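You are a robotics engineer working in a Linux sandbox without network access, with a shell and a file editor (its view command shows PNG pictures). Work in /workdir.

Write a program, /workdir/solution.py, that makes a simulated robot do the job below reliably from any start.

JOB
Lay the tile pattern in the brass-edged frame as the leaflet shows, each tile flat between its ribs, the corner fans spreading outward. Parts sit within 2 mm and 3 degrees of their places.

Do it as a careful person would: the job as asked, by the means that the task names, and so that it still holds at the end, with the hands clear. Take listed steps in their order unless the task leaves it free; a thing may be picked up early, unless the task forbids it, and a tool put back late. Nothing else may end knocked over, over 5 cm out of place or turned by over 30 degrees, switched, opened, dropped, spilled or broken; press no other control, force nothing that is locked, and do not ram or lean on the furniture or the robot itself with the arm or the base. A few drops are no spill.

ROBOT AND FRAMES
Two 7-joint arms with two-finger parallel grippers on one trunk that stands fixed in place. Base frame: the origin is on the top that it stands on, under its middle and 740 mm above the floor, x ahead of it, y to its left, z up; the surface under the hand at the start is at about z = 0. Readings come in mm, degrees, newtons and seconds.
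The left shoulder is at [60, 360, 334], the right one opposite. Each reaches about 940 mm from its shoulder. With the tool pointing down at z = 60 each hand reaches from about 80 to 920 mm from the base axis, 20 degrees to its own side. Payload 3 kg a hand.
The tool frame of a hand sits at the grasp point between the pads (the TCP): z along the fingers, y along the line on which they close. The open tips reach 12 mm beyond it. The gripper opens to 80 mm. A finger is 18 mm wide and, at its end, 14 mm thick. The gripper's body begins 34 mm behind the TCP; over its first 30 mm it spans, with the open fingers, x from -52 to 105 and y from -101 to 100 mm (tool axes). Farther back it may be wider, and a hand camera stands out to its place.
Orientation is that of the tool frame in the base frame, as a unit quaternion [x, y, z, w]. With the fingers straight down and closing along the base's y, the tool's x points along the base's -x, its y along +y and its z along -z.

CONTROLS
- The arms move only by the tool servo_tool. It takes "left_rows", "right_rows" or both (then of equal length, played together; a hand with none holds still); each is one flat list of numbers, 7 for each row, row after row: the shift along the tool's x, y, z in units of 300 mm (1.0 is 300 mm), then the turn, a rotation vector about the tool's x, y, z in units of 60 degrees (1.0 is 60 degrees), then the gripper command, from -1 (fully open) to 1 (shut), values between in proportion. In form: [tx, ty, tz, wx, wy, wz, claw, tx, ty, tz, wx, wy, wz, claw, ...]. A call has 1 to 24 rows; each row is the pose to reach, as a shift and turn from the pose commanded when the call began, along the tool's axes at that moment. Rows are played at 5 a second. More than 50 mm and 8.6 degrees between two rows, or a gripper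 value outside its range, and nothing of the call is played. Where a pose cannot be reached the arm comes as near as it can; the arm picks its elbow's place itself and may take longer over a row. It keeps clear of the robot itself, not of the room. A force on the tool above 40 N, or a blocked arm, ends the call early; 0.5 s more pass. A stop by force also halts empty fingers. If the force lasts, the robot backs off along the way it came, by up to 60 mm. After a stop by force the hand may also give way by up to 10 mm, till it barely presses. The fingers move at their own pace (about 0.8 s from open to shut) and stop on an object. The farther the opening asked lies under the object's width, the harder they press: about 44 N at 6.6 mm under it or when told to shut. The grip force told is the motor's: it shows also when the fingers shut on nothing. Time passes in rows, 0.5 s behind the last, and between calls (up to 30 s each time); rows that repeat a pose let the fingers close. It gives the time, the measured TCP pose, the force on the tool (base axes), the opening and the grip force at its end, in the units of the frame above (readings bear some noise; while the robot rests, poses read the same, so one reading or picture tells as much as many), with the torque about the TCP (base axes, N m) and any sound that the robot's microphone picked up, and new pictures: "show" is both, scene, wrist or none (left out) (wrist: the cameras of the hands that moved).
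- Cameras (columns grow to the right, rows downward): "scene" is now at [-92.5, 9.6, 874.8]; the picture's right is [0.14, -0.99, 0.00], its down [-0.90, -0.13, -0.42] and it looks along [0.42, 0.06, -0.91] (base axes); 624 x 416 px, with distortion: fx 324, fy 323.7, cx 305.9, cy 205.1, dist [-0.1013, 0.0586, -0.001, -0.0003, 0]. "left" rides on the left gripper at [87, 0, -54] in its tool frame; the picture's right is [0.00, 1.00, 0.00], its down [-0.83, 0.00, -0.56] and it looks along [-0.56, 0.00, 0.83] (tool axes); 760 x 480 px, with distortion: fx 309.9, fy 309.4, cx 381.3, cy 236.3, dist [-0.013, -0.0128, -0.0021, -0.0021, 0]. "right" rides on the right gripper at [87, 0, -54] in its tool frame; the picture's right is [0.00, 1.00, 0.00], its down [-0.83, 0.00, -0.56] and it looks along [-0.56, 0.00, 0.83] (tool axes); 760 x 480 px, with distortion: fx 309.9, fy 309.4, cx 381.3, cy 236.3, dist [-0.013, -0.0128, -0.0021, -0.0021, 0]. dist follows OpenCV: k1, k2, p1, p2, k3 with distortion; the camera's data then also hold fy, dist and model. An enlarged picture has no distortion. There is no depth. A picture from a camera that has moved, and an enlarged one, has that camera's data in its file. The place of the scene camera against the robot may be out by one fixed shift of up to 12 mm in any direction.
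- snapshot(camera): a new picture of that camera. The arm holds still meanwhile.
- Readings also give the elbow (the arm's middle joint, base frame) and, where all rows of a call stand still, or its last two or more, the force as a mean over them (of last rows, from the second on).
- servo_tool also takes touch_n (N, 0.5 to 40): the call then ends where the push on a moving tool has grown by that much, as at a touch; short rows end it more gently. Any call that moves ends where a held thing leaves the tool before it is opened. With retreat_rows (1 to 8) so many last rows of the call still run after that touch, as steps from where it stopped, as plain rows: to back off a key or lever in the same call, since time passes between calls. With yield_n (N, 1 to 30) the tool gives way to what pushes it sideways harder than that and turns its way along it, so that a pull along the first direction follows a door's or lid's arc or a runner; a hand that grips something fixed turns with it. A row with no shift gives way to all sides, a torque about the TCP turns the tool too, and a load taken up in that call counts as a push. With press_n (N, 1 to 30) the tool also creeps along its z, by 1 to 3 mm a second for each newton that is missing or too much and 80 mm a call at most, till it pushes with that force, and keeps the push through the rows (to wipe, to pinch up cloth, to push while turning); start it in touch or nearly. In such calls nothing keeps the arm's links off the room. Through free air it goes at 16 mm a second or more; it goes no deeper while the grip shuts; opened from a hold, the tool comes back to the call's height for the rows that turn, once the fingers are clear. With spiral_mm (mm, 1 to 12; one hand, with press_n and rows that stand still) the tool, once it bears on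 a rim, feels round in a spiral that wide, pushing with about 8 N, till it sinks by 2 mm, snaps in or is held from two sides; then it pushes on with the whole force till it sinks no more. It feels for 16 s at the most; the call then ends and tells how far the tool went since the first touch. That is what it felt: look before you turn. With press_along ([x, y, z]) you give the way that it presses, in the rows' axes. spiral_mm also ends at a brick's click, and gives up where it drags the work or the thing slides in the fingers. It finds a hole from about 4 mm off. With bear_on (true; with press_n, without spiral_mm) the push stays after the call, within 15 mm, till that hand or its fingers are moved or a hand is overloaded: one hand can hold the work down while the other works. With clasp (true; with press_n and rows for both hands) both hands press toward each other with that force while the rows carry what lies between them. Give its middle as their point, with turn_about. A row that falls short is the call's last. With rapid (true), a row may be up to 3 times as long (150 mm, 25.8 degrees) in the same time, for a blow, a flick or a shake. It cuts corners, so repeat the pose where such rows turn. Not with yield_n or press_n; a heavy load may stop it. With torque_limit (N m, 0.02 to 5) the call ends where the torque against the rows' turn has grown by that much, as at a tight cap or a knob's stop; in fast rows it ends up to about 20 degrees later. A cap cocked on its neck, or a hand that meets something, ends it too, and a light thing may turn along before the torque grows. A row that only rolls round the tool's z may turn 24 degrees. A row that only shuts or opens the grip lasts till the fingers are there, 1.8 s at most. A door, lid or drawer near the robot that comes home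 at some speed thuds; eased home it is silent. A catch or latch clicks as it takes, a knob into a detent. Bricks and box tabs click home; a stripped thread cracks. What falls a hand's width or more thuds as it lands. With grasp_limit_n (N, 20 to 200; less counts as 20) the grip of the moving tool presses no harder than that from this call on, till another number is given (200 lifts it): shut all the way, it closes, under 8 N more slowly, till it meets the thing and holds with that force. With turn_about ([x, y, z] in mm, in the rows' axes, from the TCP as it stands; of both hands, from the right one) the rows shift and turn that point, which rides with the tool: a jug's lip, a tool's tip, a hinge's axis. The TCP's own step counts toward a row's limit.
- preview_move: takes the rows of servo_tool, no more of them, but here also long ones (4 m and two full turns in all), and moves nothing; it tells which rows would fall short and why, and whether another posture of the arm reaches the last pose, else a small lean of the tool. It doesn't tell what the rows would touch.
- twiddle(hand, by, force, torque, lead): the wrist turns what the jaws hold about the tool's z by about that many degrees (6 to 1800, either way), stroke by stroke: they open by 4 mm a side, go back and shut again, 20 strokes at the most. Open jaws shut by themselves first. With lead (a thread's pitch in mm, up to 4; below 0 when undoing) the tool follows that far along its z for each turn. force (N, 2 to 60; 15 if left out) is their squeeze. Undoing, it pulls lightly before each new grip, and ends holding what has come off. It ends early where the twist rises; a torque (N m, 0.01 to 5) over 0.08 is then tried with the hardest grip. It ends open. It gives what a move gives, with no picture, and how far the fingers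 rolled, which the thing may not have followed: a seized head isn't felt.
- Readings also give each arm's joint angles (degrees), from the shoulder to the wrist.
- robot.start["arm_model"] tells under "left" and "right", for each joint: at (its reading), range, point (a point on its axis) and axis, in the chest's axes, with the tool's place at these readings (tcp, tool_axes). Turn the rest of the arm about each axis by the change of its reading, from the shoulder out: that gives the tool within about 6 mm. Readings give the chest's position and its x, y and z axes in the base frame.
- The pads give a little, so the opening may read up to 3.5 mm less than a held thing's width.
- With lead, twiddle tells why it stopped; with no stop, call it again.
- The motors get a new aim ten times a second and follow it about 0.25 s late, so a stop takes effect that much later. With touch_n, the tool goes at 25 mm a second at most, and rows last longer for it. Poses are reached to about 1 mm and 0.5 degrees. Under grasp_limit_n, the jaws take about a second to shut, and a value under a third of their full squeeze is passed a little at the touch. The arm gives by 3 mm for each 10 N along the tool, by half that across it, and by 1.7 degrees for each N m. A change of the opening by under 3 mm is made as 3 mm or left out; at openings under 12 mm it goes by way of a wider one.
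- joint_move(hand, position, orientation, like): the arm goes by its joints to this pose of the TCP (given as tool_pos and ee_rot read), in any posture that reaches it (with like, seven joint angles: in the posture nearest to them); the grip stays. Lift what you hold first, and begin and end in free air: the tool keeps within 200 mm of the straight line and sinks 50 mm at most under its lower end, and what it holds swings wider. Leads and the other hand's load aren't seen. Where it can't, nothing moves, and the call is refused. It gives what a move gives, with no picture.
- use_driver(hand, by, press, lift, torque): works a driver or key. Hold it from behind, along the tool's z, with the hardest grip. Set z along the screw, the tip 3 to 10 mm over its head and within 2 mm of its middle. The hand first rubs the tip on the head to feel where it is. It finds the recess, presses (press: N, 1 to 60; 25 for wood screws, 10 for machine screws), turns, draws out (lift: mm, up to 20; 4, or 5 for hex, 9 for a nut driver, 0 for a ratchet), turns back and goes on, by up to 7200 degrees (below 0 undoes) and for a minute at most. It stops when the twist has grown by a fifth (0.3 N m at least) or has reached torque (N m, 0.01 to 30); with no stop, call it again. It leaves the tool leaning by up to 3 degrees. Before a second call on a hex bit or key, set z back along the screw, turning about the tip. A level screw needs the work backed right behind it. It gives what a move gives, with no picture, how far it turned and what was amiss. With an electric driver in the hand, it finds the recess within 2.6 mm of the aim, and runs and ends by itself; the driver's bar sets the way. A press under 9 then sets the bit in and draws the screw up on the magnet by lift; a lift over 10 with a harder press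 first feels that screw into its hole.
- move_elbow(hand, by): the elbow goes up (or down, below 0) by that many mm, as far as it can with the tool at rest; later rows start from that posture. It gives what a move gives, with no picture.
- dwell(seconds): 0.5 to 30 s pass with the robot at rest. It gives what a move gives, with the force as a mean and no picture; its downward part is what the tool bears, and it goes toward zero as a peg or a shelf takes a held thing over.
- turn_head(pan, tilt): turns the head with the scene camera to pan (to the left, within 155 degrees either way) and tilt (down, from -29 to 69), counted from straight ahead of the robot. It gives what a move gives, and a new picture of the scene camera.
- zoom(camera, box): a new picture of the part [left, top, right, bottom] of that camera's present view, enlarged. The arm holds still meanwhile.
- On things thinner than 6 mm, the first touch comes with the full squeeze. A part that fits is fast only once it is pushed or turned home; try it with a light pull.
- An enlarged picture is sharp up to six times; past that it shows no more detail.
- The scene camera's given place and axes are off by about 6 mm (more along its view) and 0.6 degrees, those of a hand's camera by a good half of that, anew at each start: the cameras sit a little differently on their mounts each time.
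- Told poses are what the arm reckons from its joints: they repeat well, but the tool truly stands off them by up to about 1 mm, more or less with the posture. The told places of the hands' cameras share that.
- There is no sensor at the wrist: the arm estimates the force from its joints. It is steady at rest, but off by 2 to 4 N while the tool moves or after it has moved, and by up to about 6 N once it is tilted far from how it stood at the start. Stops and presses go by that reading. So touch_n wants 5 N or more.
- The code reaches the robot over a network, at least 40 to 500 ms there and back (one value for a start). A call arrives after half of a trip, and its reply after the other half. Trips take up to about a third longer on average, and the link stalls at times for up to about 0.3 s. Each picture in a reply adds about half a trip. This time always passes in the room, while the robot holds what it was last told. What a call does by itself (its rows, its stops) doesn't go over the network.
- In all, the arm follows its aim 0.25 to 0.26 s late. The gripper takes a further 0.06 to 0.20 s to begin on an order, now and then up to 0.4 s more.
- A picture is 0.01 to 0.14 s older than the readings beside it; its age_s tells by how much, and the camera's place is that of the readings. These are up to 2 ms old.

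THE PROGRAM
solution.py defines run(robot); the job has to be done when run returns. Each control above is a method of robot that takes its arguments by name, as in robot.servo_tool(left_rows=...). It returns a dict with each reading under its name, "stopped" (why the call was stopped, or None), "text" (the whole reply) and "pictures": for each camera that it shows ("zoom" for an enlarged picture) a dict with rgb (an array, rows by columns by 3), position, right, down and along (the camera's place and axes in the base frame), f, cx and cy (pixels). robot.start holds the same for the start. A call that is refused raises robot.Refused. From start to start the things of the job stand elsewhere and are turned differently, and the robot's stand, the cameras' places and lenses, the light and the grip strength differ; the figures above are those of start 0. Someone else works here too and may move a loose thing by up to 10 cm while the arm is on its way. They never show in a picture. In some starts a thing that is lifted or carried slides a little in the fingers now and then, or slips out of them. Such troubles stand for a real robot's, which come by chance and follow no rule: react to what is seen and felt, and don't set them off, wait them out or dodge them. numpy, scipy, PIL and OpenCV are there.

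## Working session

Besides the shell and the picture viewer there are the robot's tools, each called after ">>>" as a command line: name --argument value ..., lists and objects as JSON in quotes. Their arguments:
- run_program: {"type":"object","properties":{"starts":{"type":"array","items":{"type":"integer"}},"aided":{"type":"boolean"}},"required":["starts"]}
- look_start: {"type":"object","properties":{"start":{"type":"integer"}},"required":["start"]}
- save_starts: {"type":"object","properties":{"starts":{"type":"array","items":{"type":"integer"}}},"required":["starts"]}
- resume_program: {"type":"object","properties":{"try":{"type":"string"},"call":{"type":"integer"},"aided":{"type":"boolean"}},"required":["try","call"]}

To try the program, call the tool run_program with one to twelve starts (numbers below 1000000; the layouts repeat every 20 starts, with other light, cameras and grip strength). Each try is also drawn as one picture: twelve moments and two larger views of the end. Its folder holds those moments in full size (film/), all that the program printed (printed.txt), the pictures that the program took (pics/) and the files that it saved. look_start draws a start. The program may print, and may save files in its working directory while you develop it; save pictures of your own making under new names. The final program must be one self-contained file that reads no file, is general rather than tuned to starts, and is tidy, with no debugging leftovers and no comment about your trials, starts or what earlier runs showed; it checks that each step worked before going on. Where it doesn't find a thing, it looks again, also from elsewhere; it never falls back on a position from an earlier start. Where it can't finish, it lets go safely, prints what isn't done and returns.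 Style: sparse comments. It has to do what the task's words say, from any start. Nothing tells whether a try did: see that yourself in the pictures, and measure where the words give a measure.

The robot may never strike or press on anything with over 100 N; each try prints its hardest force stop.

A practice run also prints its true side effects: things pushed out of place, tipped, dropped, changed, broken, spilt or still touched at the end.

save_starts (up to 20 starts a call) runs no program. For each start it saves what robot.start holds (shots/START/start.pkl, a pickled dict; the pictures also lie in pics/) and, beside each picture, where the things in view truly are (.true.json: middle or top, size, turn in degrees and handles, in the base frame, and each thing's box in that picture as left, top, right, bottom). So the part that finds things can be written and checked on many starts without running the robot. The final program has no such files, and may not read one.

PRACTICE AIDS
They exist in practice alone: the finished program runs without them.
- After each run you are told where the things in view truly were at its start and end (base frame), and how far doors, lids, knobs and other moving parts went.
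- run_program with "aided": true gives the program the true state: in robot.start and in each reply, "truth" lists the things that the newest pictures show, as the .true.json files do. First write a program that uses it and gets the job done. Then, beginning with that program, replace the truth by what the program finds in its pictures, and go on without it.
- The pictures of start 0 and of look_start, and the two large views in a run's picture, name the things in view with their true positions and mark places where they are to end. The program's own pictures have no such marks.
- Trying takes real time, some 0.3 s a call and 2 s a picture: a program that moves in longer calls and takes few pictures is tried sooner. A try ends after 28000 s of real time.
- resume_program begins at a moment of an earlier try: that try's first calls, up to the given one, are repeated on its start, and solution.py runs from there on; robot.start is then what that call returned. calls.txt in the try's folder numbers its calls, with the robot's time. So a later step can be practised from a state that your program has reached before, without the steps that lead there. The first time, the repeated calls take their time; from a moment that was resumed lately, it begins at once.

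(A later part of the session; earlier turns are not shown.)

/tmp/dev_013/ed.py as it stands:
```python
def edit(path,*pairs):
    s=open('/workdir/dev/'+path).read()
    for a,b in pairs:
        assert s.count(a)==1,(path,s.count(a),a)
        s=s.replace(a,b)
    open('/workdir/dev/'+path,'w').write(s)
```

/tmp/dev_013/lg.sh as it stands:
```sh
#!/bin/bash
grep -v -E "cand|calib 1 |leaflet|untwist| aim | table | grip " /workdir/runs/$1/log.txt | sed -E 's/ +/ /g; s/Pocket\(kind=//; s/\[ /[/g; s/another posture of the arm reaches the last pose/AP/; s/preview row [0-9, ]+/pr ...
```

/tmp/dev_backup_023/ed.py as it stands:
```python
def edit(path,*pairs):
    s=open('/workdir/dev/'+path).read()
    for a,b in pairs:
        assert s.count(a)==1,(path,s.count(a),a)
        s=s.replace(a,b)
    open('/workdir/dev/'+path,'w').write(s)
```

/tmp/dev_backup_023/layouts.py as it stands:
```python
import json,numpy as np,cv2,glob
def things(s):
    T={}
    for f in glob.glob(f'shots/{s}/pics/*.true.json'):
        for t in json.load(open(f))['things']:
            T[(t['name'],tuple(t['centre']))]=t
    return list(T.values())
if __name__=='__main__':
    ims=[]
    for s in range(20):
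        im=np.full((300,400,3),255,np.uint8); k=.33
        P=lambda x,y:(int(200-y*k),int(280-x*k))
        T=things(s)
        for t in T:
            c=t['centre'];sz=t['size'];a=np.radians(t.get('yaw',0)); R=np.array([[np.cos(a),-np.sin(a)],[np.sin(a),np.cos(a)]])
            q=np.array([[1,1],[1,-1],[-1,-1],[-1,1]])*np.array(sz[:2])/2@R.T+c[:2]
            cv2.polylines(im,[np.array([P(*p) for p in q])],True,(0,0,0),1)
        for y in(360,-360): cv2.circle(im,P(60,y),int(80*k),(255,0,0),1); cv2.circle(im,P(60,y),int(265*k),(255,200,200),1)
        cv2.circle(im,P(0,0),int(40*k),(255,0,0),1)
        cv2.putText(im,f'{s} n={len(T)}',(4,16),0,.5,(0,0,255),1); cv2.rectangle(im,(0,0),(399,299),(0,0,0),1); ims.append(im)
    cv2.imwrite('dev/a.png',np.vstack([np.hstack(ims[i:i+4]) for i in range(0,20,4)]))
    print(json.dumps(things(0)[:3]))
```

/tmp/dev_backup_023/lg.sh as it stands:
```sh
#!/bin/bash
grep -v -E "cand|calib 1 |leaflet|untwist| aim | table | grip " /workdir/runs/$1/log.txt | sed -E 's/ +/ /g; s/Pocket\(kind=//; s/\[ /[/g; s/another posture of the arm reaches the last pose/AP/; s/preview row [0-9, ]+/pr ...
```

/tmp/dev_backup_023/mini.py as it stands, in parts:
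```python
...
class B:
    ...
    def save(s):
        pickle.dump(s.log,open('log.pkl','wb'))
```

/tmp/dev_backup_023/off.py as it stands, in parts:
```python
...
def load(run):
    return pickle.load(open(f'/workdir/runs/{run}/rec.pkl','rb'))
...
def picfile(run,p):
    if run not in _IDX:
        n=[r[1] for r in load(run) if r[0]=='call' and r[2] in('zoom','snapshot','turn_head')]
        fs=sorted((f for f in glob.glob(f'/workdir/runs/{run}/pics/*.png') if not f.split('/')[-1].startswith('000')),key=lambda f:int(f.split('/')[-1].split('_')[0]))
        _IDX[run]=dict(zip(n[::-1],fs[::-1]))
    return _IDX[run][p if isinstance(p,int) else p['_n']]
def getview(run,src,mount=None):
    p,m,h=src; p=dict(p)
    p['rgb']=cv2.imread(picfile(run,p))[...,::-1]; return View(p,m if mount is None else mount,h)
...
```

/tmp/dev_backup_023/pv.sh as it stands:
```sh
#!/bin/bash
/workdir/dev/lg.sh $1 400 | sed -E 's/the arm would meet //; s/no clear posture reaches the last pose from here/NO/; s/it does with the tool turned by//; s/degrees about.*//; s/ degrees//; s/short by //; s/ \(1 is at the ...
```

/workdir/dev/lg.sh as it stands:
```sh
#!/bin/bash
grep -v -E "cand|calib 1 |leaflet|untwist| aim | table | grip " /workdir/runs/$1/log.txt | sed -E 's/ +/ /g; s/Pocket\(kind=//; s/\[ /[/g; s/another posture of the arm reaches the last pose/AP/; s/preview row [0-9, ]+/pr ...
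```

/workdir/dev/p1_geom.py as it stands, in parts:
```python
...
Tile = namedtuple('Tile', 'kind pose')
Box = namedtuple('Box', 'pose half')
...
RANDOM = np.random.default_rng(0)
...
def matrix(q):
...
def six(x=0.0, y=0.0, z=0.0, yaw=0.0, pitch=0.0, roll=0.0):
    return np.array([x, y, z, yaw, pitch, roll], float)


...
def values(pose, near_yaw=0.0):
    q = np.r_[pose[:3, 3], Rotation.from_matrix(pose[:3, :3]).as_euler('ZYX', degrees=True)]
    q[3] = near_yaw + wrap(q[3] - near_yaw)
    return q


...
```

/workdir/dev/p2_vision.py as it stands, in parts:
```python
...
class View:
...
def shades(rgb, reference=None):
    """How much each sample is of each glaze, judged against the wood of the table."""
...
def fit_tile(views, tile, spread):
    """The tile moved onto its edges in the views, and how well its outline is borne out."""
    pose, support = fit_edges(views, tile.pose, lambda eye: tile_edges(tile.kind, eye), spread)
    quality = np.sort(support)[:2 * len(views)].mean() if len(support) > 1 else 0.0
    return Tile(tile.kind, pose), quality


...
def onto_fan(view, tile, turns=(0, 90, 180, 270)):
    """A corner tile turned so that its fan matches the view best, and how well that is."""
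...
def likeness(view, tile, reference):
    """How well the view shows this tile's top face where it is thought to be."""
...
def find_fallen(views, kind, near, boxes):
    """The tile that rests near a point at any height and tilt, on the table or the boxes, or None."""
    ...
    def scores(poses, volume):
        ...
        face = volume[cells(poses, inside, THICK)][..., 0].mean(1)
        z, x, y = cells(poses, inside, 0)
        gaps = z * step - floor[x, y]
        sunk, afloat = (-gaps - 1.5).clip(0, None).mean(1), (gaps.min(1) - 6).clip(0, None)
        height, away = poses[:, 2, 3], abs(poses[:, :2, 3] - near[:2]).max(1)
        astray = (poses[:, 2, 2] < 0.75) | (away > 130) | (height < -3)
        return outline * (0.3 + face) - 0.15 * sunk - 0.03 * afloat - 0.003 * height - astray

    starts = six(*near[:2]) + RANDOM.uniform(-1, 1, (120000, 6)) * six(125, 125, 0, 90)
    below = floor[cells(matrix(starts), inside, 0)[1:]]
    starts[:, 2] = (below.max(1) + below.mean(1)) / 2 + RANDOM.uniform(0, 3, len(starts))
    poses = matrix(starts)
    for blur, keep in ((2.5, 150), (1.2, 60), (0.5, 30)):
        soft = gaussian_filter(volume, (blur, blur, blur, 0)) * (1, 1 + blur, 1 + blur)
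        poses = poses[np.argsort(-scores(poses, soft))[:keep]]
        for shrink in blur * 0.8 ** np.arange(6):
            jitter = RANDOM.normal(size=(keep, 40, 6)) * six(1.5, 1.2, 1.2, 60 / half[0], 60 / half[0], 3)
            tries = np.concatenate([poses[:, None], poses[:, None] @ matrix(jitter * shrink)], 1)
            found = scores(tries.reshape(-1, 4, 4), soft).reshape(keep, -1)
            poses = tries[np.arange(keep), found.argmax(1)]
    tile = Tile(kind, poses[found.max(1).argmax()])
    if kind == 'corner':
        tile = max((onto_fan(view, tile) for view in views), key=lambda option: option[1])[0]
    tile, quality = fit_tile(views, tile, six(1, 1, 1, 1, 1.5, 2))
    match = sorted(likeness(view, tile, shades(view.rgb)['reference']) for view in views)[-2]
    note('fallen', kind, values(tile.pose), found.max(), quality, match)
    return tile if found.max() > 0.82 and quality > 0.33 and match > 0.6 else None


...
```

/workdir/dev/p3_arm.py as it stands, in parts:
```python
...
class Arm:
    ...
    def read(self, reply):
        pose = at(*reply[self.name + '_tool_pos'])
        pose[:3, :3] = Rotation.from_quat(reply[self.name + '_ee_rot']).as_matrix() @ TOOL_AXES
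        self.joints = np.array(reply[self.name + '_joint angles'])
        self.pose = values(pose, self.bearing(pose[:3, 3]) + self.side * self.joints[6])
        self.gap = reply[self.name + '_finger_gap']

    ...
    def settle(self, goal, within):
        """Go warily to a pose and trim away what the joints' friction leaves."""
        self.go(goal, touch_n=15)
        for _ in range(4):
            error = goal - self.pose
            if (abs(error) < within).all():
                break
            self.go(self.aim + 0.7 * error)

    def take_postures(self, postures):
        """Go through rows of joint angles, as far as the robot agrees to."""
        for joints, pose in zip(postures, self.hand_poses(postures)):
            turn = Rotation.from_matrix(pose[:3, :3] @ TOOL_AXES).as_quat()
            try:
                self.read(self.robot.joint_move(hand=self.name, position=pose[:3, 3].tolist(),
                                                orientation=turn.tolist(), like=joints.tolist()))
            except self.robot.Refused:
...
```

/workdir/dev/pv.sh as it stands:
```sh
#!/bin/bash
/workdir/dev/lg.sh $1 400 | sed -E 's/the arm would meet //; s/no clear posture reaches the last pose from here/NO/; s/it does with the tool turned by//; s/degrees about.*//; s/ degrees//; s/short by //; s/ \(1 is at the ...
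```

```bash
cd /workdir; for s in 17 4 7 14; do echo == $s; grep -E "calib 1 |leaflet|RETRY injected cal" runs/024_start$s/log.txt | head -14 | sed -E 's/ +/ /g'; done; grep -E "calib 1 |leaflet" runs/023_start97/log.txt | head -8| sed -E 's/ +/ /g'
```

```text
== 17
3 leaflet [438.52 -11.47 0. -0.05 0. 0. ] 0.95 [0.72 0.8 0.79]
4 calib 1 [0. 0. 0. 0. 0. 0.] [291.03 -11. 0. -0.35 0. 0. ] 270.0 0.73
38 calib 1 [-9.34 3.51 -4.43 -0.13 -0.14 1.07] [304.51 0.39 -0.1 -0.07 0. 0. ] 352.0 0.34
38 leaflet [456.9 0.59 0. -0.12 0. 0. ] 0.96 [0.72 0.79 0.78]
46 RETRY injected calibration stop
49 calib 1 [0. 0. 0. 0. 0. 0.] [307.12 0.69 -0.1 0.05 0. 0. ] 9.0 0.04
83 calib 1 [ 0.44 2.5 -1.17 0.05 -0. 0. ] [304.35 0.32 -0.1 -0.02 0. 0. ] 9.0 0.04
83 leaflet [436.14 -11.89 0. -0.19 0. 0. ] 0.96 [0.72 0.8 0.79]
120 calib 1 [ 0.41 2.23 -1.21 0.03 -0. -0. ] [304.59 0.32 0.05 0.01 0. 0. ] 9.0 0.02
120 leaflet [436.4 -11.87 0. -0.18 0. 0. ] 0.96 [0.72 0.8 0.79]
128 leaflet [434.33 -9.13 0. -0.17 0. 0. ] 0.97 [0.74 0.79 0.22]
588 leaflet [434.33 -9.13 0. -0.17 0. 0. ] 0.97 [0.74 0.79 0.21]
== 4
3 leaflet [554.88 51.47 0. 0.3 0. 0. ] 0.96 [0.74 0.8 0.79]
4 calib 1 [0. 0. 0. 0. 0. 0.] [402.61 49.74 0. 0.23 0. 0. ] 363.0 0.24
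38 calib 1 [ 3.66 -8.35 -0.17 0.35 -0.23 -0.34] [405.27 49.68 0.6 -0.08 0. 0. ] 363.0 0.21
38 leaflet [557.27 50.53 0. -0. 0. 0. ] 0.97 [0.74 0.8 0.79]
46 RETRY injected calibration stop
50 calib 1 [0. 0. 0. 0. 0. 0.] [402.15 49.63 0.6 0.23 0. 0. ] 362.0 0.28
84 calib 1 [ 4.83 -7.92 0. 0.35 -0.29 -0.32] [405.32 49.56 0.5 -0.08 0. 0. ] 365.0 0.23
84 leaflet [557.34 50.43 0. -0.01 0. 0. ] 0.97 [0.74 0.8 0.79]
123 calib 1 [ 4.47 -8.1 0.26 0.36 -0.29 -0.32] [405.6 49.89 0.35 -0.08 0. 0. ] 365.0 0.23
123 leaflet [557.6 50.75 0. -0. 0. 0. ] 0.97 [0.74 0.8 0.79]
128 leaflet [557. 50.04 0. -0. 0. 0. ] 0.97 [0.73 0.79 0.81]
503 leaflet [557.23 49.99 0. -0.1 0. 0. ] 0.97 [0.73 0.79 0.81]
== 7
4 leaflet [553.8 -40.67 0. -0.57 0. 0. ] 0.92 [0.73 0.82 0.79]
5 calib 1 [0. 0. 0. 0. 0. 0.] [401.41 -41.43 0. -0.28 0. 0. ] 345.0 0.59
39 calib 1 [ 8.29 -6.22 7.18 -0.3 0.05 -0.14] [405.29 -49.96 0.2 0.03 0. 0. ] 365.0 0.28
39 leaflet [556.9 -49.01 0. -0. 0. 0. ] 0.93 [0.73 0.82 0.79]
47 RETRY injected calibration stop
50 calib 1 [0. 0. 0. 0. 0. 0.] [401.22 -41.48 0.2 -0.27 0. 0. ] 359.0 0.57
84 calib 1 [ 7. -6.19 6.83 -0.29 0.12 -0.13] [405.3 -49.98 0.3 -0.01 0. 0. ] 365.0 0.25
84 leaflet [557.3 -49.28 0. -0. 0. 0. ] 0.94 [0.73 0.82 0.79]
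123 calib 1 [ 6.99 -5.96 6.9 -0.32 0.11 -0.13] [405.15 -49.71 0.15 0.03 0. 0. ] 365.0 0.25
123 leaflet [557.15 -49. 0. -0. 0. 0. ] 0.94 [0.73 0.82 0.79]
128 leaflet [556.56 -49.75 0. -0. 0. 0. ] 0.97 [0.73 0.8 0.82]
495 leaflet [556.44 -49.81 0. -0. 0. 0. ] 0.97 [0.74 0.8 0.82]
633 leaflet [556.44 -49.81 0. -0. 0. 0. ] 0.97 [0.74 0.8 0.82]
764 leaflet [556.44 -49.81 0. -0. 0. 0. ] 0.97 [0.74 0.8 0.82]
== 14
4 leaflet [500.78 -69.78 0. 0.68 0. 0. ] 0.95 [0.74 0.8 0.79]
5 calib 1 [0. 0. 0. 0. 0. 0.] [354.51 -43. 0. 0.31 0. 0. ] 232.0 1.01
39 calib 1 [ 3.71 4.22 -10.83 0.22 0.13 0.32] [354.86 -49.89 -0.4 0.08 0. 0. ] 365.0 0.32
39 leaflet [504.28 -77.45 0. 0.29 0. 0. ] 0.95 [0.74 0.8 0.79]
47 RETRY injected calibration stop
50 calib 1 [0. 0. 0. 0. 0. 0.] [354.51 -43.3 -0.4 0.21 0. 0. ] 206.0 1.13
84 calib 1 [ 4.65 3.52 -11.11 0.22 0.08 0.28] [354.87 -49.92 -0.3 0.09 0. 0. ] 359.0 0.28
84 leaflet [503.82 -77.31 0. 0.28 0. 0. ] 0.94 [0.74 0.8 0.79]
121 calib 1 [ 4.26 3.08 -11.13 0.24 0.09 0.28] [355.24 -49.67 -0.1 0.07 0. 0. ] 359.0 0.28
121 leaflet [504.71 -77.2 0. 0.26 0. 0. ] 0.95 [0.74 0.8 0.79]
128 leaflet [503.93 -78.14 0. -0. 0. 0. ] 0.98 [0.74 0.79 0.82]
356 leaflet [503.93 -78.14 0. 0. 0. 0. ] 0.98 [0.74 0.79 0.82]
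477 leaflet [503.93 -78.14 0. 0. 0. 0. ] 0.98 [0.74 0.79 0.82]
609 leaflet [503.93 -78.14 0. 0. 0. 0. ] 0.98 [0.74 0.79 0.82]
3 leaflet [448.4 -1.46 0. -0.69 0. 0. ] 0.9 [0.7 0.79 0.77]
4 calib 1 [0. 0. 0. 0. 0. 0.] [300.33 -1.17 0. -0.68 0. 0. ] 244.0 0.88
38 calib 1 [ 0.21 7.38 -7.84 -0.71 -0.11 0.82] [305.11 0.36 0. 0.17 0. 0. ] 357.0 0.42
38 leaflet [457.28 2.02 0. 0.06 0. 0. ] 0.94 [0.7 0.79 0.77]
77 calib 1 [-0.02 7.43 -7.97 -0.61 -0.08 0.81] [304.92 0.14 0. 0.06 0. 0. ] 357.0 0.41
77 leaflet [456.98 1.05 0. -0.02 0. 0. ] 0.94 [0.7 0.79 0.77]
84 leaflet [456.24 0.32 0. 0. 0. 0. ] 0.98 [0.73 0.78 0.79]
```

```bash
cd /workdir; dev/pv.sh 024_start7 130 | grep -v -E "posture|inspect|preview" | tail -50; echo; dev/pv.sh 024_start14 130 | grep -v -E "posture|inspect|preview" | tail -32
```

```text
1209 hover corner [-0.06 0.52 -0.55 -0.48 0. 0. ] 0.75
1214 held [1.26 0.85 -15.6 0.14 -0.09 -0. ] 0.66
1217 INJECT drop corner [342.78 -51.52 53.6 70.51 0.06 0. ]
1218 RETRY injected drop
1232 fallen corner [343.37 -50.15 22.63 70.37 -0.98 0.07] 0.89 0.55 0.95
1235 unwind right 0.0 12
1301 fallen corner [403.92 -92.91 25.81 0.18 3.5 -4.98] 0.75 0.03 0.27
1314 fallen corner [444.79 -2.02 25.84 0.3 -2.68 -3.54] 0.83 0.04 0.38
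1327 fallen corner [402.36 -99.8 26.56 -88.97 18.22 -0.42] 0.74 0.04 0.22
1329 PLAN 'corner', x=-82, y=82, yaw=90) right [343.3 -50.4 37.92 70.37 -0.98 0.07] 90.07 19.13
1331 hover corner [-0. 0.02 0.12 0.28 0. 0. ] 0.67
1336 held [0.82 0.21 -14.43 0.01 0.8 0. ] 0.7
1339 held [0.77 0.15 -14.62 0.06 0.51 0. ] 0.8
1344 down -0.1
1349 press -0.3
1417 fallen corner [403.48 -93.31 26.73 -90.17 -4.73 -0.33] 0.75 0.04 0.29
1430 fallen corner [444.49 -1.81 25.82 0.07 -2.13 -2.78] 0.81 0.04 0.33
1443 fallen corner [401.89 -101.17 27.96 -85.08 23.55 -0.3 ] 0.75 0.04 0.24
1445 RELAY corner right [596.48 -309.64 17.64 87.08 -20. 0. ] [490. -224.71 17.64 42.08 -20. 0. ] 24.33
1447 hover corner [1.05 -1.18 -0.23 -0.89 0. 0. ] 0.69
1452 held [-5.37 0.67 -16.91 -179.61 -20.13 -0.13] 0.61
1468 fallen corner [492.66 -229.89 8.56 -134.88 -0.08 3.72] 0.91 0.47 0.81
1470 PLAN 'corner', x=82, y=-82, yaw=270) right [491.97 -229.17 23.83 -44.87 -3.72 -0.08] 0.07 24.6
1472 hover corner [-1.36 -3.94 -0.09 -2.49 0. 0. ] 0.07
1472 RETRY the corner tile is not where it was
1484 fallen corner [412.75 -102.98 23.2 0.31 0.68 10.01] 0.89 0.05 0.28
1551 fallen corner [403.93 -93.65 26.3 -90.36 -5.9 -1.26] 0.74 0.03 0.23
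1564 fallen corner [444.89 -2.58 25.58 -0.59 0.17 -8.7 ] 0.81 0.04 0.31
1577 fallen corner [491.2 -223.1 -1.84 -136.36 2.7 -3.15] 1.05 0.63 0.94
1579 PLAN 'corner', x=82, y=-82, yaw=270) right [491.2 -223.1 15.3 43.64 0. 0. ] 90.07 20.49
1581 hover corner [1.12 -0.63 -0.64 -1.28 0. 0. ] 0.68
1586 held [-0.05 0.72 -15.62 -179.77 0. 0. ] 0.67
1590 held [-0.11 0.07 -15.78 -179.86 -0.23 -0. ] 0.73
1592 down -0.2
1597 press -0.3
1601 unwind right 0.0 7
1652 RETRY the left arm stopped: the arm fell short
1716 fallen corner [403.59 -93.18 26.45 -0.33 3.68 -2.64] 0.74 0.04 0.29
1729 fallen corner [488.39 26.36 16.86 2.29 -4.32 -15.64] 0.8 0.53 0.88
1742 fallen corner [401.46 -102. 28.32 -87.21 17.28 -1.06] 0.74 0.04 0.12
1745 unwind right 0.0 17
1812 fallen corner [403.92 -93.38 26.36 0.5 1.71 -5.18] 0.74 0.03 0.27
1825 fallen corner [444.73 -1.86 25.75 0.23 -3.4 -2.42] 0.79 0.04 0.3
1838 fallen corner [402.65 -99.73 26.75 -89.81 19.37 -0.34] 0.74 0.04 0.2
1841 unwind right 0.0 16
1908 fallen corner [404.68 -93.17 25.33 -0.51 -4.47 -7.54] 0.75 0.04 0.3
1921 fallen corner [488.37 26.37 17.05 1.07 -5.36 -16.22] 0.81 0.53 0.87
1934 fallen corner [402.83 -99.6 25.36 -89.2 19.55 1.11] 0.74 0.04 0.31
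1937 unwind right 0.0 15
1940 END cpu 387.63

445 fallen border [363.57 -186.28 -0.33 0.47 0.41 0.21] 0.33 0.59 0.0
447 PLAN 'border', x=0, y=-82, yaw=0) right [331.43 257.04 15.3 0.67 0. 0. ] 0.06 13.32
450 hover border [0.01 0.43 -0.18 -0.49 0. 0. ] 0.58
455 held [0.41 0.02 -15.84 -0.02 0. 0. ] 0.65
459 held [0.51 0.08 -15.94 -0.04 -0.16 -0. ] 0.58
465 down -0.3
470 press -0.1
473 unwind right 0.0 15
540 fallen border [355.24 26.73 23.21 -0.34 0.18 0.48] 0.78 0.37 0.87
553 fallen border [363.86 32.32 22.22 0.54 -1.79 1.09] 0.69 0.34 0.85
566 fallen border [356.09 -141.19 25.05 -0.16 -0.84 -8.09] 0.77 0.25 0.9
569 unwind right 0.0 8
582 PLAN 'border', x=-82, y=0, yaw=90) left [303.18 -375.52 15.3 -163.37 0. 0. ] -89.91 23.79
585 hover border [0.4 -0.13 -0.71 0.13 0. 0. ] 0.56
590 held [10.46 0.34 -15.58 -179.66 0.02 0. ] 0.61
594 held [10.5 0.19 -15.88 -179.61 -0.66 -0. ] 0.64
597 down 0.0
602 press -0.1
606 unwind left 0.0 10
672 fallen border [355.57 18.76 25.66 -0.29 -0.28 -18.69] 0.82 0.3 0.89
685 fallen border [363.46 32.16 22.09 0.48 -1.88 -0.23] 0.7 0.34 0.85
698 fallen border [356.36 -142.77 26.06 -0.63 -1.35 -2.8 ] 0.77 0.28 0.87
701 unwind right 0.0 13
768 fallen border [355.28 19.12 24.9 -0.28 -0.02 -19.45] 0.81 0.3 0.9
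781 fallen border [363.29 32.18 22.17 0.63 -2.02 0.16] 0.68 0.34 0.85
794 fallen border [356.27 -140.1 24.04 -0.74 0.64 1.65] 0.79 0.25 0.88
797 unwind right 0.0 15
865 fallen border [355.44 19.72 24.76 -0.46 -0.22 -17.52] 0.79 0.31 0.89
878 fallen border [363.82 32.21 22.4 0.71 -1.72 0.17] 0.72 0.34 0.84
891 fallen border [357.69 -137.22 22.39 -1.73 -9.01 -1.44] 0.76 0.4 0.83
894 unwind right 0.0 11
896 END cpu 140.63
```

```bash
cd /workdir; ls runs/024_start7 runs/024_start7/film; ls runs/024_start7/pics | tail -50 | grep png | tr '\n' ' '; ls runs/024_start14/pics | grep png | tail -70 | tr '\n' ' '; cat dev/t29.py; cat dev/t30.py
```

```text
runs/024_start7:
calls.txt
film
film.png
log.txt
pics
printed.txt
rec.pkl
solution.py

runs/024_start7/film:
00_0s.png
01_73s.png
02_159s.png
03_258s.png
04_504s.png
05_785s.png
06_1076s.png
07_1479s.png
08_2024s.png
09_2364s.png
10_2762s.png
11_3094s.png
894_right.png 897_right.png 900_right.png 904_right.png 907_right.png 910_right.png 913_right.png 918_zoom.png 923_zoom.png 926_zoom.png 942_zoom.png 943_zoom.png 944_zoom.png 945_zoom.png 948_left.png 953_right.png 958_left.png 964_right.png 969_left.png 974_right.png 979_left.png 984_right.png 989_left.png 994_right.png 997_right.png 691_left.png 696_right.png 701_left.png 706_right.png 711_left.png 717_right.png 720_right.png 723_right.png 726_right.png 729_right.png 733_right.png 736_right.png 739_right.png 742_right.png 746_right.png 749_right.png 752_right.png 756_right.png 763_zoom.png 764_zoom.png 765_zoom.png 766_zoom.png 769_left.png 774_right.png 779_left.png 784_right.png 790_left.png 795_right.png 800_left.png 805_right.png 810_left.png 815_right.png 818_right.png 821_right.png 824_right.png 827_right.png 832_right.png 835_right.png 838_right.png 841_right.png 845_right.png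 848_right.png 851_right.png 854_right.png 861_zoom.png 862_zoom.png 863_zoom.png 864_zoom.png 868_left.png 873_right.png 878_left.png 883_right.png 888_left.png 893_right.png 898_left.png 903_right.png 908_left.png 915_right.png 918_right.png 921_right.png 924_right.png 927_right.png 931_right.png 934_right.png 937_right.png 940_right.png 944_right.png 947_right.png 950_right.png 953_right.png exec(open('/workdir/dev/t28.py').read().split("if __name__")[0])
from scipy.ndimage import gaussian_filter
SWEEP_STEP=1.5
LAST=[0]
def note(*a): LAST[0]=a
from multiprocessing import Pool
import warnings; warnings.simplefilter('ignore'); cv2.setNumThreads(1)
FR={6:(405,50),8:(405,50),9:(405,100),11:(405,0),15:(405,50)}
def one(i):
    global RANDOM; RANDOM=np.random.default_rng(i+int(time.time()))
    o=S[i]; fr=o.get('frame',FR.get(int(o['run'].split('start')[1])%20)); t=o['truth'][0] if o['truth'] else None
    if i==23: t=dict(centre=[378,7,21],yaw=0,tilt=4)
    boxes=[Box(at(*fr,6),np.array((101,101,6))),Box(at(*fr,5),np.array((118,118,5)))]
    seen=[]
    for a in o['all']:
        c=np.array(a['centre'])
        if (t is None or norm(c-t['centre'])>4) and a['tilt']<3:
            boxes.append(Box(at(*c,a['yaw']),np.array(a['size'])/2))
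    t0=time.time(); res=find_fallen(views_of(o),o['kind'],o['near'],boxes); dt=time.time()-t0
    _,_,v,sc,q,m=LAST[0]; tile=Tile(o['kind'],matrix(v))
    def err(x):
        c=placed(x.pose,(0,0,6)); sym=SYMMETRY[o['kind']]
        return np.r_[c-t['centre'],(values(x.pose)[3]-t['yaw']+sym/2)%sym-sym/2,np.degrees(np.arccos(min(1,x.pose[2,2])))-t['tilt']].round(0)
    far=abs(np.array(t['centre'][:2])-o['near'][:2]).max()
    return f"{i} {o['kind']} {'FAR' if far>110 else ''} tilt {t['tilt']} {'' if res else 'NONE'} {err(tile)} s {sc:.2f} q {q:.2f} m {m:.2f} {dt:.0f}s"
ids=[int(a) for a in sys.argv[1:]] or range(len(S))
for l in Pool(2).imap(one,ids): print(re.sub(r'[ .]+(?=[ \]])','',l) if 0 else ' '.join(l.replace('. ',' ').replace('.]',']').split()))
exec(open('/workdir/dev/off.py').read())
run=sys.argv[1]; ns=[int(x) for x in sys.argv[2:]]
ims=[]
for n in ns:
    r=[r for r in load(run) if r[0]=='fit' and r[1]==n][-1]
    v=getview(run,r[3][0]); t=Tile(*r[6])
    pose,sup=fit_edges([v],t.pose,lambda eye: tile_edges(t.kind,eye),r[5]); print(n,r[2],sup)
    ims.append(label(draw(v,[t]),str(n)))
sheet(ims,2,600)
```

```bash
cd /workdir; dev/pv.sh 024_start14 130 | grep -v -E "posture|inspect|preview" | grep -B3 -A4 "INJECT drop border" ; dev/pv.sh 024_start7 130 | grep -v -E "posture|inspect|preview" | grep -A8 "INJECT drop corner" | head -70; python3 -c "
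from PIL import Image
a=Image.open('runs/024_start7/film/11_3094s.png'); b=Image.open(sorted(__import__('glob').glob('runs/024_start14/film/11_*'))[0]); print(a.size)
import glob
def last(run,n):
    fs=sorted(glob.glob(f'runs/{run}/pics/*_*t.png'),key=lambda f:int(f.split('/')[-1].split('_')[0])); return fs[n]
ims=[Image.open(last('024_start7',-6)),Image.open(last('024_start14',-2))]
W=Image.new('RGB',(1520,480)); [W.paste(i,(760*k,0)) for k,i in enumerate(ims)]; W.save('dev/a.png')"
```

```text
327 PLAN 'border', x=0, y=-82, yaw=0) right [362.66 -463.8 15.3 -18.46 0. 0. ] 0.06 12.29
329 hover border [0.54 0.24 -0.14 0.53 0. 0. ] 0.55
334 held [-0.19 0.2 -15.87 179.79 -0.15 0. ] 0.63
337 INJECT drop border [364.09 -153.6 53.97 -0.65 -0.14 0. ]
338 RETRY injected drop
352 fallen border [363.32 -185.97 -0.81 0.46 0.01 1.1 ] 0.33 0.57 0.0
419 fallen border [355.31 19.18 24.97 -0.78 -0.93 -19.08] 0.8 0.32 0.9
432 fallen border [363.6 32.12 21.96 0.54 -1.87 1.26] 0.68 0.33 0.85
471 INJECT drop corner [490.14 26.55 53.05 -0.11 -0.01 0. ]
472 RETRY injected drop
486 fallen corner [370.53 -54.32 23.58 -0.28 16.11 1.78] 0.94 0.19 0
489 unwind right 0.0 25
558 fallen corner [403.97 -92.89 25.73 -0. 1.71 -6.54] 0.74 0.04 0.25
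571 fallen corner [445.48 -2.37 25.33 -0.12 0.73 -6.34] 0.8 0.05 0.33
584 fallen corner [402.95 -100.67 25.31 -89.7 11.53 0.1 ] 0.75 0.05 0.26
587 unwind right 0.0 15
592 RELAY corner left [572.66 217.25 17.64 -89.55 -20. 0. ] [540. 200.29 17.64 -89.55 -20. -0. ] 22.85
--
742 INJECT drop corner [417.12 22.65 53.6 -138.24 -0.09 0. ]
743 RETRY injected drop
758 fallen corner [417.79 25.44 23.42 -136.82 2.82 -0.1 ] 0.91 0.56 0.94
761 unwind left 0.0 8
827 fallen corner [404.67 -92.56 25.21 -0.25 -0.66 -3.66] 0.75 0.04 0.25
840 fallen corner [444.56 -1.89 25.9 89.6 2.88 -2.59] 0.8 0.04 0.22
853 fallen corner [403.04 -99.4 25.41 -89.66 19.71 0.84] 0.76 0.04 0.34
855 PLAN 'corner', x=-82, y=-82, yaw=180) right [417.26 24.91 38.7 43.18 -2.82 0.1 ] 0.07 20.73
857 hover corner [-0.49 -0.3 -0.09 -1.14 0. 0. ] 0.44
--
1217 INJECT drop corner [342.78 -51.52 53.6 70.51 0.06 0. ]
1218 RETRY injected drop
1232 fallen corner [343.37 -50.15 22.63 70.37 -0.98 0.07] 0.89 0.55 0.95
1235 unwind right 0.0 12
1301 fallen corner [403.92 -92.91 25.81 0.18 3.5 -4.98] 0.75 0.03 0.27
1314 fallen corner [444.79 -2.02 25.84 0.3 -2.68 -3.54] 0.83 0.04 0.38
1327 fallen corner [402.36 -99.8 26.56 -88.97 18.22 -0.42] 0.74 0.04 0.22
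1329 PLAN 'corner', x=-82, y=82, yaw=90) right [343.3 -50.4 37.92 70.37 -0.98 0.07] 90.07 19.13
1331 hover corner [-0. 0.02 0.12 0.28 0. 0. ] 0.67
(640, 400)
```

View /workdir/dev/a.png

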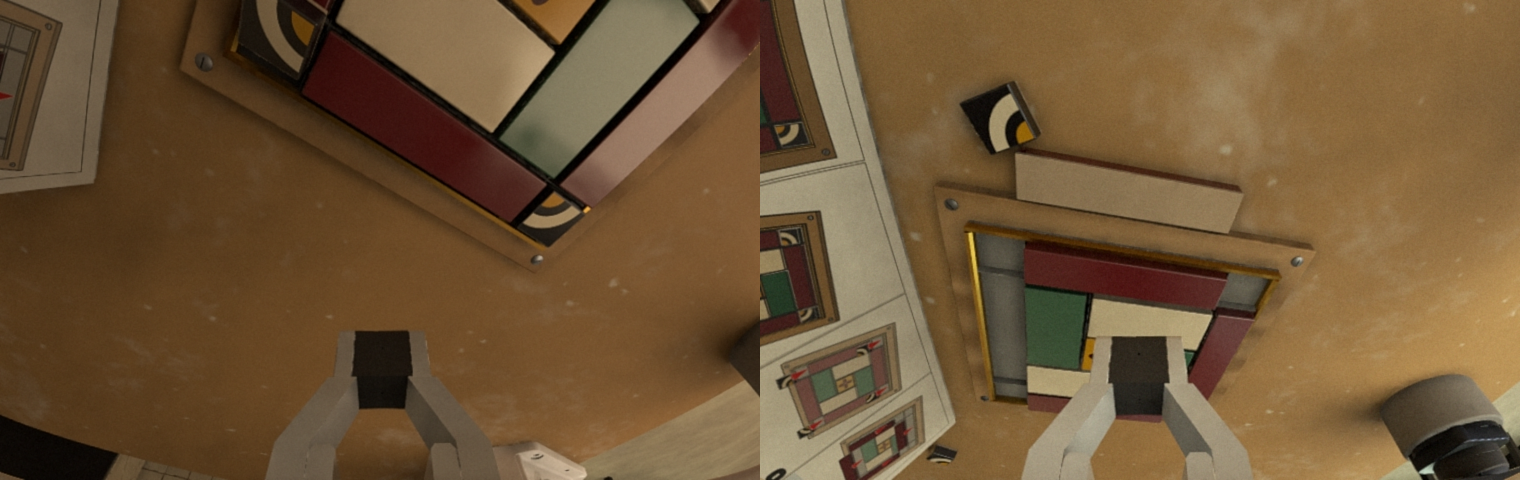

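```bash
cd /workdir; cat dev/t28.py | head -30; cat dev/off.py; ls dev; nproc; grep -l "fallen" dev/*.py
```

```text
exec(open('/workdir/dev/off.py').read())
S=pickle.load(open('/workdir/dev/set.pkl','rb'))
def views_of(o):
    V=[]
    for (p,m,h),f in zip(o['srcs'],o['files']):
        p=dict(p); p['rgb']=cv2.imread(f)[...,::-1]; V.append(View(p,m,h))
    return V
def tones(v,pts):
    ref=shades(v.rgb[::3,::3])['reference']; rgb=v.colours(v.project(pts)); l=np.log(rgb+6)
    t=np.stack([l[...,0]-l[...,1],l[...,2]-l[...,1],l[...,1]],-1)-ref
    return np.nanmedian(t.reshape(-1,3),0)
if __name__=='__main__':
  for i in (6,29,4,52,56,21):
    o=S[i]; t=o['truth'][0]; c=t['centre']
    print(i,o['kind'],t['tilt'],*[tones(v,ground(c[0]+np.arange(-8,9.),c[1]+np.arange(-8,9.),c[2]+6)) for v in views_of(o)])
  for i,c in ((6,(405,-32)),(52,(405,82)),(52,(323,0)),(18,(487,50))):
    print(i,'bed',*[tones(v,ground(c[0]+np.arange(-8,9.),c[1]+np.arange(-8,9.),12)) for v in views_of(S[i])])
import sys,pickle,time,glob,json; sys.path.insert(0,'/workdir/dev')
exec(open('/workdir/dev/p1_geom.py').read()); exec(open('/workdir/dev/p2_vision.py').read())
np.set_printoptions(precision=2,suppress=True,linewidth=170)
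VERB=[False]
def note(*a):
    if VERB[0]: print(*[np.round(x,2) if isinstance(x,(float,np.floating)) else x for x in a])
from layouts import things
def draw(view,tiles,gain=1.4):
    im=np.clip(np.nan_to_num(view.rgb,nan=20)*gain,0,255).astype(np.uint8)[...,::-1].copy()
    for t in tiles:
        for p,_,s in tile_edges(t.kind,placed(inv(t.pose),view.pose[:3,3])):
            for u in view.project(placed(t.pose,p)): cv2.circle(im,tuple(int(round(x*8)) for x in u),8,(255,255,0) if s else (255,0,255),-1,cv2.LINE_AA,3)
    return im
def load(run):
    return pickle.load(open(f'/workdir/runs/{run}/rec.pkl','rb'))
_IDX={}
def picfile(run,p):
    if run not in _IDX:
        n=[r[1] for r in load(run) if r[0]=='call' and r[2] in('zoom','snapshot','turn_head')]
        fs=sorted((f for f in glob.glob(f'/workdir/runs/{run}/pics/*.png') if not f.split('/')[-1].startswith('000')),key=lambda f:int(f.split('/')[-1].split('_')[0]))
        _IDX[run]=dict(zip(n[::-1],fs[::-1]))
    return _IDX[run][p if isinstance(p,int) else p['_n']]
def getview(run,src,mount=None):
    p,m,h=src; p=dict(p)
    p['rgb']=cv2.imread(picfile(run,p))[...,::-1]; return View(p,m if mount is None else mount,h)
def sheet(ims,cols,w=480,out='/workdir/dev/a.png'):
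    h=int(w*480/760); ims=[cv2.resize(i,(w,h),interpolation=cv2.INTER_AREA) for i in ims]
    while len(ims)%cols: ims.append(ims[0]*0)
    cv2.imwrite(out,np.vstack([np.hstack(ims[i:i+cols]) for i in range(0,len(ims),cols)]))
def label(im,t): cv2.putText(im,t,(5,24),0,.8,(0,255,255),2); return im
a.png
b.png
build.sh
c.pkl
cal.pkl
cal3.pkl
cam.py
clean.sh
ed.py
exp1.py
exp2.py
exp3.py
fall.py
hook.py
layouts.py
lg.sh
lint.py
m.png
m0.png
m12.png
m18.png
m6.png
mini.py
mkset.py
mont.py
mont2.py
mont3.py
off.py
p1_geom.py
p2_vision.py
p3_arm.py
p4_job.py
pv.sh
set.pkl
t1.py
t10.py
t11.py
t12.py
t13.py
t14.py
t15.py
t16.py
t17.py
t18.py
t19.py
t2.py
t20.py
t21.py
t22.py
t23.py
t24.py
t25.py
t26.py
t27.py
t28.py
t29.py
t3.py
t30.py
t31.py
t32.py
t4.py
t5.py
t6.py
t7.py
t8.py
t9.py
world.py
2
dev/fall.py
dev/hook.py
dev/mkset.py
dev/p2_vision.py
dev/p4_job.py
dev/t23.py
dev/t29.py
dev/t31.py
```

```bash
cd /workdir; cat dev/mkset.py; python3 - <<'E'
import pickle
S=pickle.load(open('dev/set.pkl','rb')); print(len(S)); 
from collections import Counter
print(Counter((o['run'],o['kind']) for o in S))
E
for r in runs/0{1,2}*; do n=$(grep -c " fallen " $r/log.txt 2>/dev/null); [ "$n" != 0 ] && echo -n "$r:$n "; done
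```

```text
exec(open('/workdir/dev/off.py').read())
import os
out=pickle.load(open('/workdir/dev/set.pkl','rb')) if os.path.exists('/workdir/dev/set.pkl') else []
for run in sys.argv[1:]:
    R=load(run); T={}; last=None; seen=[]
    calls={r[1]:r for r in R if r[0]=='call'}
    for r in R:
        if r[0]!='fallen': continue
        _,n,srcs,kind,near,known,res=r[:7]
        tr={}
        for k in range(n-14,n+1):
            for t in calls.get(k,(0,0,0,0,{}))[4].get('truth',[]) if k in calls and calls[k][2] in('snapshot','zoom') else []:
                if 'tile' in t['name']: tr[tuple(np.round(np.array(t['centre'])/3))]=t
        name={'green':'oblong','cream':'oblong'}.get(kind,kind)
        kc=np.array([h.mean(0) for h in known[:-1]]).reshape(-1,3)
        c=[t for t in tr.values() if t['name'].startswith(name) and (len(kc)==0 or norm(kc-t['centre'],axis=1).min()>6)]
        c.sort(key=lambda t:norm(np.array(t['centre'][:2])-near[:2]))
        key=(kind,tuple(np.round(np.array(near[:2])/25)),tuple(c[0]['centre']) if c else None)
        if key in seen: continue
        seen.append(key)
        out.append(dict(run=run,n=n,srcs=srcs,files=[picfile(run,s[0]) for s in srcs],kind=kind,near=np.array(near),known=known,truth=c[:3],all=list(tr.values())))
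pickle.dump(out,open('/workdir/dev/set.pkl','wb'))
for i,o in enumerate(out):
    t=o['truth'][0] if o['truth'] else None
    print(i,o['run'][4:],o['n'],o['kind'],len(o['srcs']),o['near'][:2].round(),t and (t['centre'],t['yaw'],t['tilt']))
72
Counter({('015_start6', 'border'): 12, ('015_start15', 'border'): 11, ('015_start9', 'border'): 8, ('015_start8', 'cream'): 6, ('015_start9', 'corner'): 5, ('015_start15', 'cream'): 5, ('015_start6', 'cream'): 4, ('015_start8', 'corner'): 4, ('015_start8', 'green'): 3, ('015_start11', 'green'): 3, ('015_start8', 'border'): 2, ('015_start11', 'flower'): 2, ('015_start11', 'cream'): 2, ('015_start15', 'green'): 2, ('015_start6', 'flower'): 1, ('015_start6', 'green'): 1, ('015_start9', 'green'): 1})
runs/014_start0:1 runs/014_start10:1 runs/014_start14:1 runs/014_start3:2 runs/015_start1:1 runs/015_start11:18 runs/015_start15:53 runs/015_start6:81 runs/015_start8:57 runs/015_start9:62 runs/016_start1: runs/017_start1:1 runs/017_start10:9 runs/017_start12:12 runs/017_start13:11 runs/017_start16:8 runs/017_start18:10 runs/018_start1: runs/019_start1:4 runs/020_start22:1 runs/020_start25:1 runs/020_start27:1 runs/020_start28:1 runs/020_start29:2 runs/020_start35:1 runs/020_start37:3 runs/020_start39:1 runs/021_start40:1 runs/021_start41:2 runs/021_start43:1 runs/021_start50:3 runs/021_start52:1 runs/021_start54:1 runs/022_start1: runs/022_start17: runs/023_start101:1 runs/023_start61:1 runs/023_start70:3 runs/023_start77:1 runs/023_start79:1 runs/023_start80:1 runs/023_start81:1 runs/024_start14:17 runs/024_start17:11 runs/024_start4:5 runs/024_start7:46 
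```

```bash
cd /workdir/dev; cat > t33.py <<'E'
exec(open('/workdir/dev/off.py').read())
from multiprocessing import Pool
import warnings, re; warnings.simplefilter('ignore'); cv2.setNumThreads(1)
LOG=[]
def note(*a): LOG.append(a)
C=[]
for run in sys.argv[2:]:
    seen=set()
    R=load(run); calls={r[1]:r for r in R if r[0]=='call'}
    for r in R:
        if r[0]=='fallen' and sys.argv[1] in ('all',r[3]):
            key=(r[3],len(r[5]),tuple(np.round(r[4][:2]/20)))
            if key in seen: continue
            seen.add(key)
            tr={}
            for k in range(r[1]-14,r[1]+1):
                for t in calls[k][4].get('truth',[]) if k in calls and calls[k][2] in('snapshot','zoom') else []:
                    if t['name'].startswith({'green':'oblong','cream':'oblong'}.get(r[3],r[3])) and 'tile' in t['name']: tr[tuple(np.round(np.array(t['centre'])/3))]=t
            kc=np.array([b[0][:3,3] for b in r[5]])
            c=[t for t in tr.values() if norm(kc-t['centre'],axis=1).min()>4 and abs(np.array(t['centre'][:2])-r[4][:2]).max()<135]
            C.append((run,r,c))
    picfile(run,[r for r in R if r[0]=='fallen'][0][2][0][0]) if any(r[0]=='fallen' for r in R) else 0
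def one(i):
    global RANDOM; RANDOM=np.random.default_rng(i+int(time.time())); LOG.clear()
    run,r,c=C[i]; t0=time.time()
    res=find_fallen([getview(run,s) for s in r[2]],r[3],r[4],[Box(*b) for b in r[5]])
    s=' | '.join(f"{a[2][:3].round()} {a[3]:.2f} {a[4]:.2f} {a[5]:.2f}" for a in LOG if a[0]=='fallen')
    return f"{run[1:].replace('_start',':')} {r[1]} {r[3]} old {'Y' if r[6] else 'N'} new {'Y' if res else 'N'} T {[(t['centre'],t['tilt']) for t in c]} {s} {time.time()-t0:.0f}s"
for l in Pool(2).imap(one,range(len(C))): print(' '.join(l.replace('. ',' ').replace('.]',']').replace('[ ','[').split()))
E
python3 - <<'E'
from ed import edit
edit('p2_vision.py',
("""    poses = matrix(starts)
    for blur, keep in ((2.5, 150), (1.2, 60), (0.5, 30)):
        soft = gaussian_filter(volume, (blur, blur, blur, 0)) * (1, 1 + blur, 1 + blur)
        poses = poses[np.argsort(-scores(poses, soft))[:keep]]
        for shrink in blur * 0.8 ** np.arange(6):
            jitter = RANDOM.normal(size=(keep, 40, 6)) * six(1.5, 1.2, 1.2, 60 / half[0], 60 / half[0], 3)
            tries = np.concatenate([poses[:, None], poses[:, None] @ matrix(jitter * shrink)], 1)
            found = scores(tries.reshape(-1, 4, 4), soft).reshape(keep, -1)
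            poses = tries[np.arange(keep), found.argmax(1)]
    tile = Tile(kind, poses[found.max(1).argmax()])
    if kind == 'corner':
        tile = max((onto_fan(view, tile) for view in views), key=lambda option: option[1])[0]
    tile, quality = fit_tile(views, tile, six(1, 1, 1, 1, 1.5, 2))
    match = sorted(likeness(view, tile, shades(view.rgb)['reference']) for view in views)[-2]
    note('fallen', kind, values(tile.pose), found.max(), quality, match)
    return tile if found.max() > 0.82 and quality > 0.33 and match > 0.6 else None
""",
"""    for _ in range(4):
        pose, score = climb(matrix(starts))
        tile = Tile(kind, pose)
        if kind == 'corner':
            tile = max((onto_fan(view, tile) for view in views), key=lambda option: option[1])[0]
        tile, quality = fit_tile(views, tile, six(1, 1, 1, 1, 1.5, 2))
        match = sorted(likeness(view, tile, shades(view.rgb)['reference']) for view in views)[-2]
        note('fallen', kind, values(tile.pose), score, quality, match)
        if score > (0.7 if kind == 'corner' else 0.82) and quality > 0.33 and match > 0.6:
            return tile
        starts = starts[norm(starts[:, :2] - pose[:2, 3], axis=1) > 20]
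    return None
"""),
("""    starts = six(*near[:2]) + RANDOM""",
"""    softened = {blur: gaussian_filter(volume, (blur, blur, blur, 0)) * (1, 1 + blur, 1 + blur)
                for blur in (2.5, 1.2, 0.5)}
    stride = six(1.5, 1.2, 1.2, 60 / half[0], 60 / half[0], 3)

    def climb(poses):
        for (blur, soft), keep in zip(softened.items(), (150, 60, 30)):
            poses = poses[np.argsort(-scores(poses, soft))[:keep]]
            for shrink in blur * 0.8 ** np.arange(6):
                jitter = matrix(RANDOM.normal(size=(keep, 40, 6)) * stride * shrink)
                tries = np.concatenate([poses[:, None], poses[:, None] @ jitter], 1)
                found = scores(tries.reshape(-1, 4, 4), soft).reshape(keep, -1)
                poses = tries[np.arange(keep), found.argmax(1)]
        return poses[found.max(1).argmax()], found.max()

    starts = six(*near[:2]) + RANDOM"""))
E
timeout 570 python3 t33.py corner 024_start7 024_start4 017_start10 017_start12 017_start13 017_start16 017_start18
```

```text
24:7 486 corner old N new N T [([486.0, 27.0, 24.0], 29)] [370 -54 24] 0.93 0.19 0.00 | [371 -88 24] 0.90 0.04 0.03 | [410 -89 21] 0.83 0.03 0.13 | [452 -6 26] 0.78 0.04 0.30 15s
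24:7 558 corner old N new N T [([486.0, 27.0, 24.0], 29)] [404 -93 26] 0.74 0.04 0.25 | [365 -92 26] 0.70 0.03 0.06 | [404 -12 26] 0.72 0.05 0.31 | [443 -12 24] 0.69 0.05 0.23 15s
24:7 571 corner old N new Y T [([486.0, 27.0, 24.0], 29)] [445 -2 26] 0.80 0.04 0.33 | [489 27 17] 0.80 0.46 0.82 8s
24:7 584 corner old N new N T [] [402 -101 28] 0.75 0.04 0.33 | [361 -100 24] 0.64 0.04 0.17 | [407 -59 24] 0.70 0.32 0.00 | [401 -100 28] 0.73 0.04 0.28 13s
24:7 620 corner old N new Y T [] [568 103 -3] 0.76 0.09 0.25 | [576 137 4] 0.79 0.10 0.21 | [541 205 8] 0.78 0.38 0.73 10s
24:7 758 corner old Y new Y T [([486.0, 27.0, 24.0], 29), ([418.0, 25.0, 30.0], 0)] [418 25 24] 0.91 0.57 0.94 6s
24:7 1110 corner old Y new Y T [([408.0, -259.0, 6.0], 0)] [409 -258 -2] 1.06 0.58 0.95 5s
24:7 1232 corner old Y new Y T [([343.0, -51.0, 30.0], 0)] [343 -51 23] 0.88 0.54 0.94 5s
24:7 1468 corner old Y new Y T [] [493 -230 9] 0.92 0.47 0.82 3s
24:7 1484 corner old N new N T [] [412 -103 24] 0.88 0.05 0.29 | [369 -112 26] 0.79 0.04 0.18 | [567 -245 -1] 0.68 0.14 0.06 | [390 -107 27] 0.64 0.05 0.12 10s
24:7 1551 corner old N new N T [([486.0, 27.0, 24.0], 29)] [404 -94 26] 0.74 0.03 0.23 | [364 -93 25] 0.72 0.04 0.30 | [404 -13 26] 0.71 0.04 -0.04 | [443 -12 24] 0.68 0.04 0.24 12s
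24:7 1564 corner old N new Y T [([486.0, 27.0, 24.0], 29)] [444 -2 26] 0.81 0.04 0.32 | [487 25 17] 0.82 0.57 0.93 7s
24:7 1577 corner old Y new Y T [([490.0, -224.0, 6.0], 0)] [491 -224 -2] 1.06 0.62 0.95 5s
24:4 398 corner old Y new Y T [([401.0, 385.0, 6.0], 0)] [402 386 -1] 1.06 0.56 0.95 5s
24:4 424 corner old Y new Y T [([429.0, -186.0, 6.0], 0)] [430 -185 -1] 1.06 0.59 0.95 5s
24:4 497 corner old N new Y T [([331.0, 36.0, 30.0], 0)] [332 37 23] 0.78 0.58 0.94 5s
24:4 566 corner old Y new Y T [([331.0, 36.0, 30.0], 0)] [331 37 23] 1.02 0.58 0.95 5s
17:10 668 corner old Y new Y T [([422.0, -288.0, 6.0], 0)] [422 -288 -1] 1.13 0.64 0.95 5s
17:10 720 corner old Y new Y T [([442.0, -191.0, 6.0], 0)] [442 -191 -1] 1.05 0.55 0.95 5s
17:10 802 corner old Y new Y T [([386.0, -248.0, 6.0], 0)] [386 -247 -1] 1.08 0.59 0.94 5s
17:10 843 corner old Y new Y T [([380.0, -253.0, 6.0], 0)] [380 -253 -1] 1.16 0.60 0.96 6s
17:12 685 corner old Y new Y T [([430.0, 5.0, 6.0], 0)] [430 4 -1] 1.03 0.56 0.95 5s
17:13 546 corner old N new N T [([476.0, -7.0, 23.0], 35)] [566 -97 -3] 0.84 0.09 0.06 | [450 134 27] 0.72 0.07 -0.05 | [412 49 26] 0.70 0.04 0.03 | [576 88 1] 0.68 0.06 0.16 13s
17:13 656 corner old Y new Y T [([362.0, 132.0, 30.0], 0)] [362 132 23] 0.96 0.52 0.94 6s
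17:13 728 corner old Y new Y T [([450.0, -43.0, 6.0], 0)] [450 -41 -1] 0.98 0.55 0.92 6s
17:18 630 corner old Y new Y T [([349.0, -101.0, 6.0], 0)] [350 -101 -1] 0.95 0.54 0.95 6s
17:18 657 corner old Y new Y T [([326.0, -34.0, 25.0], 22)] [328 -35 19] 0.93 0.58 0.95 5s
```

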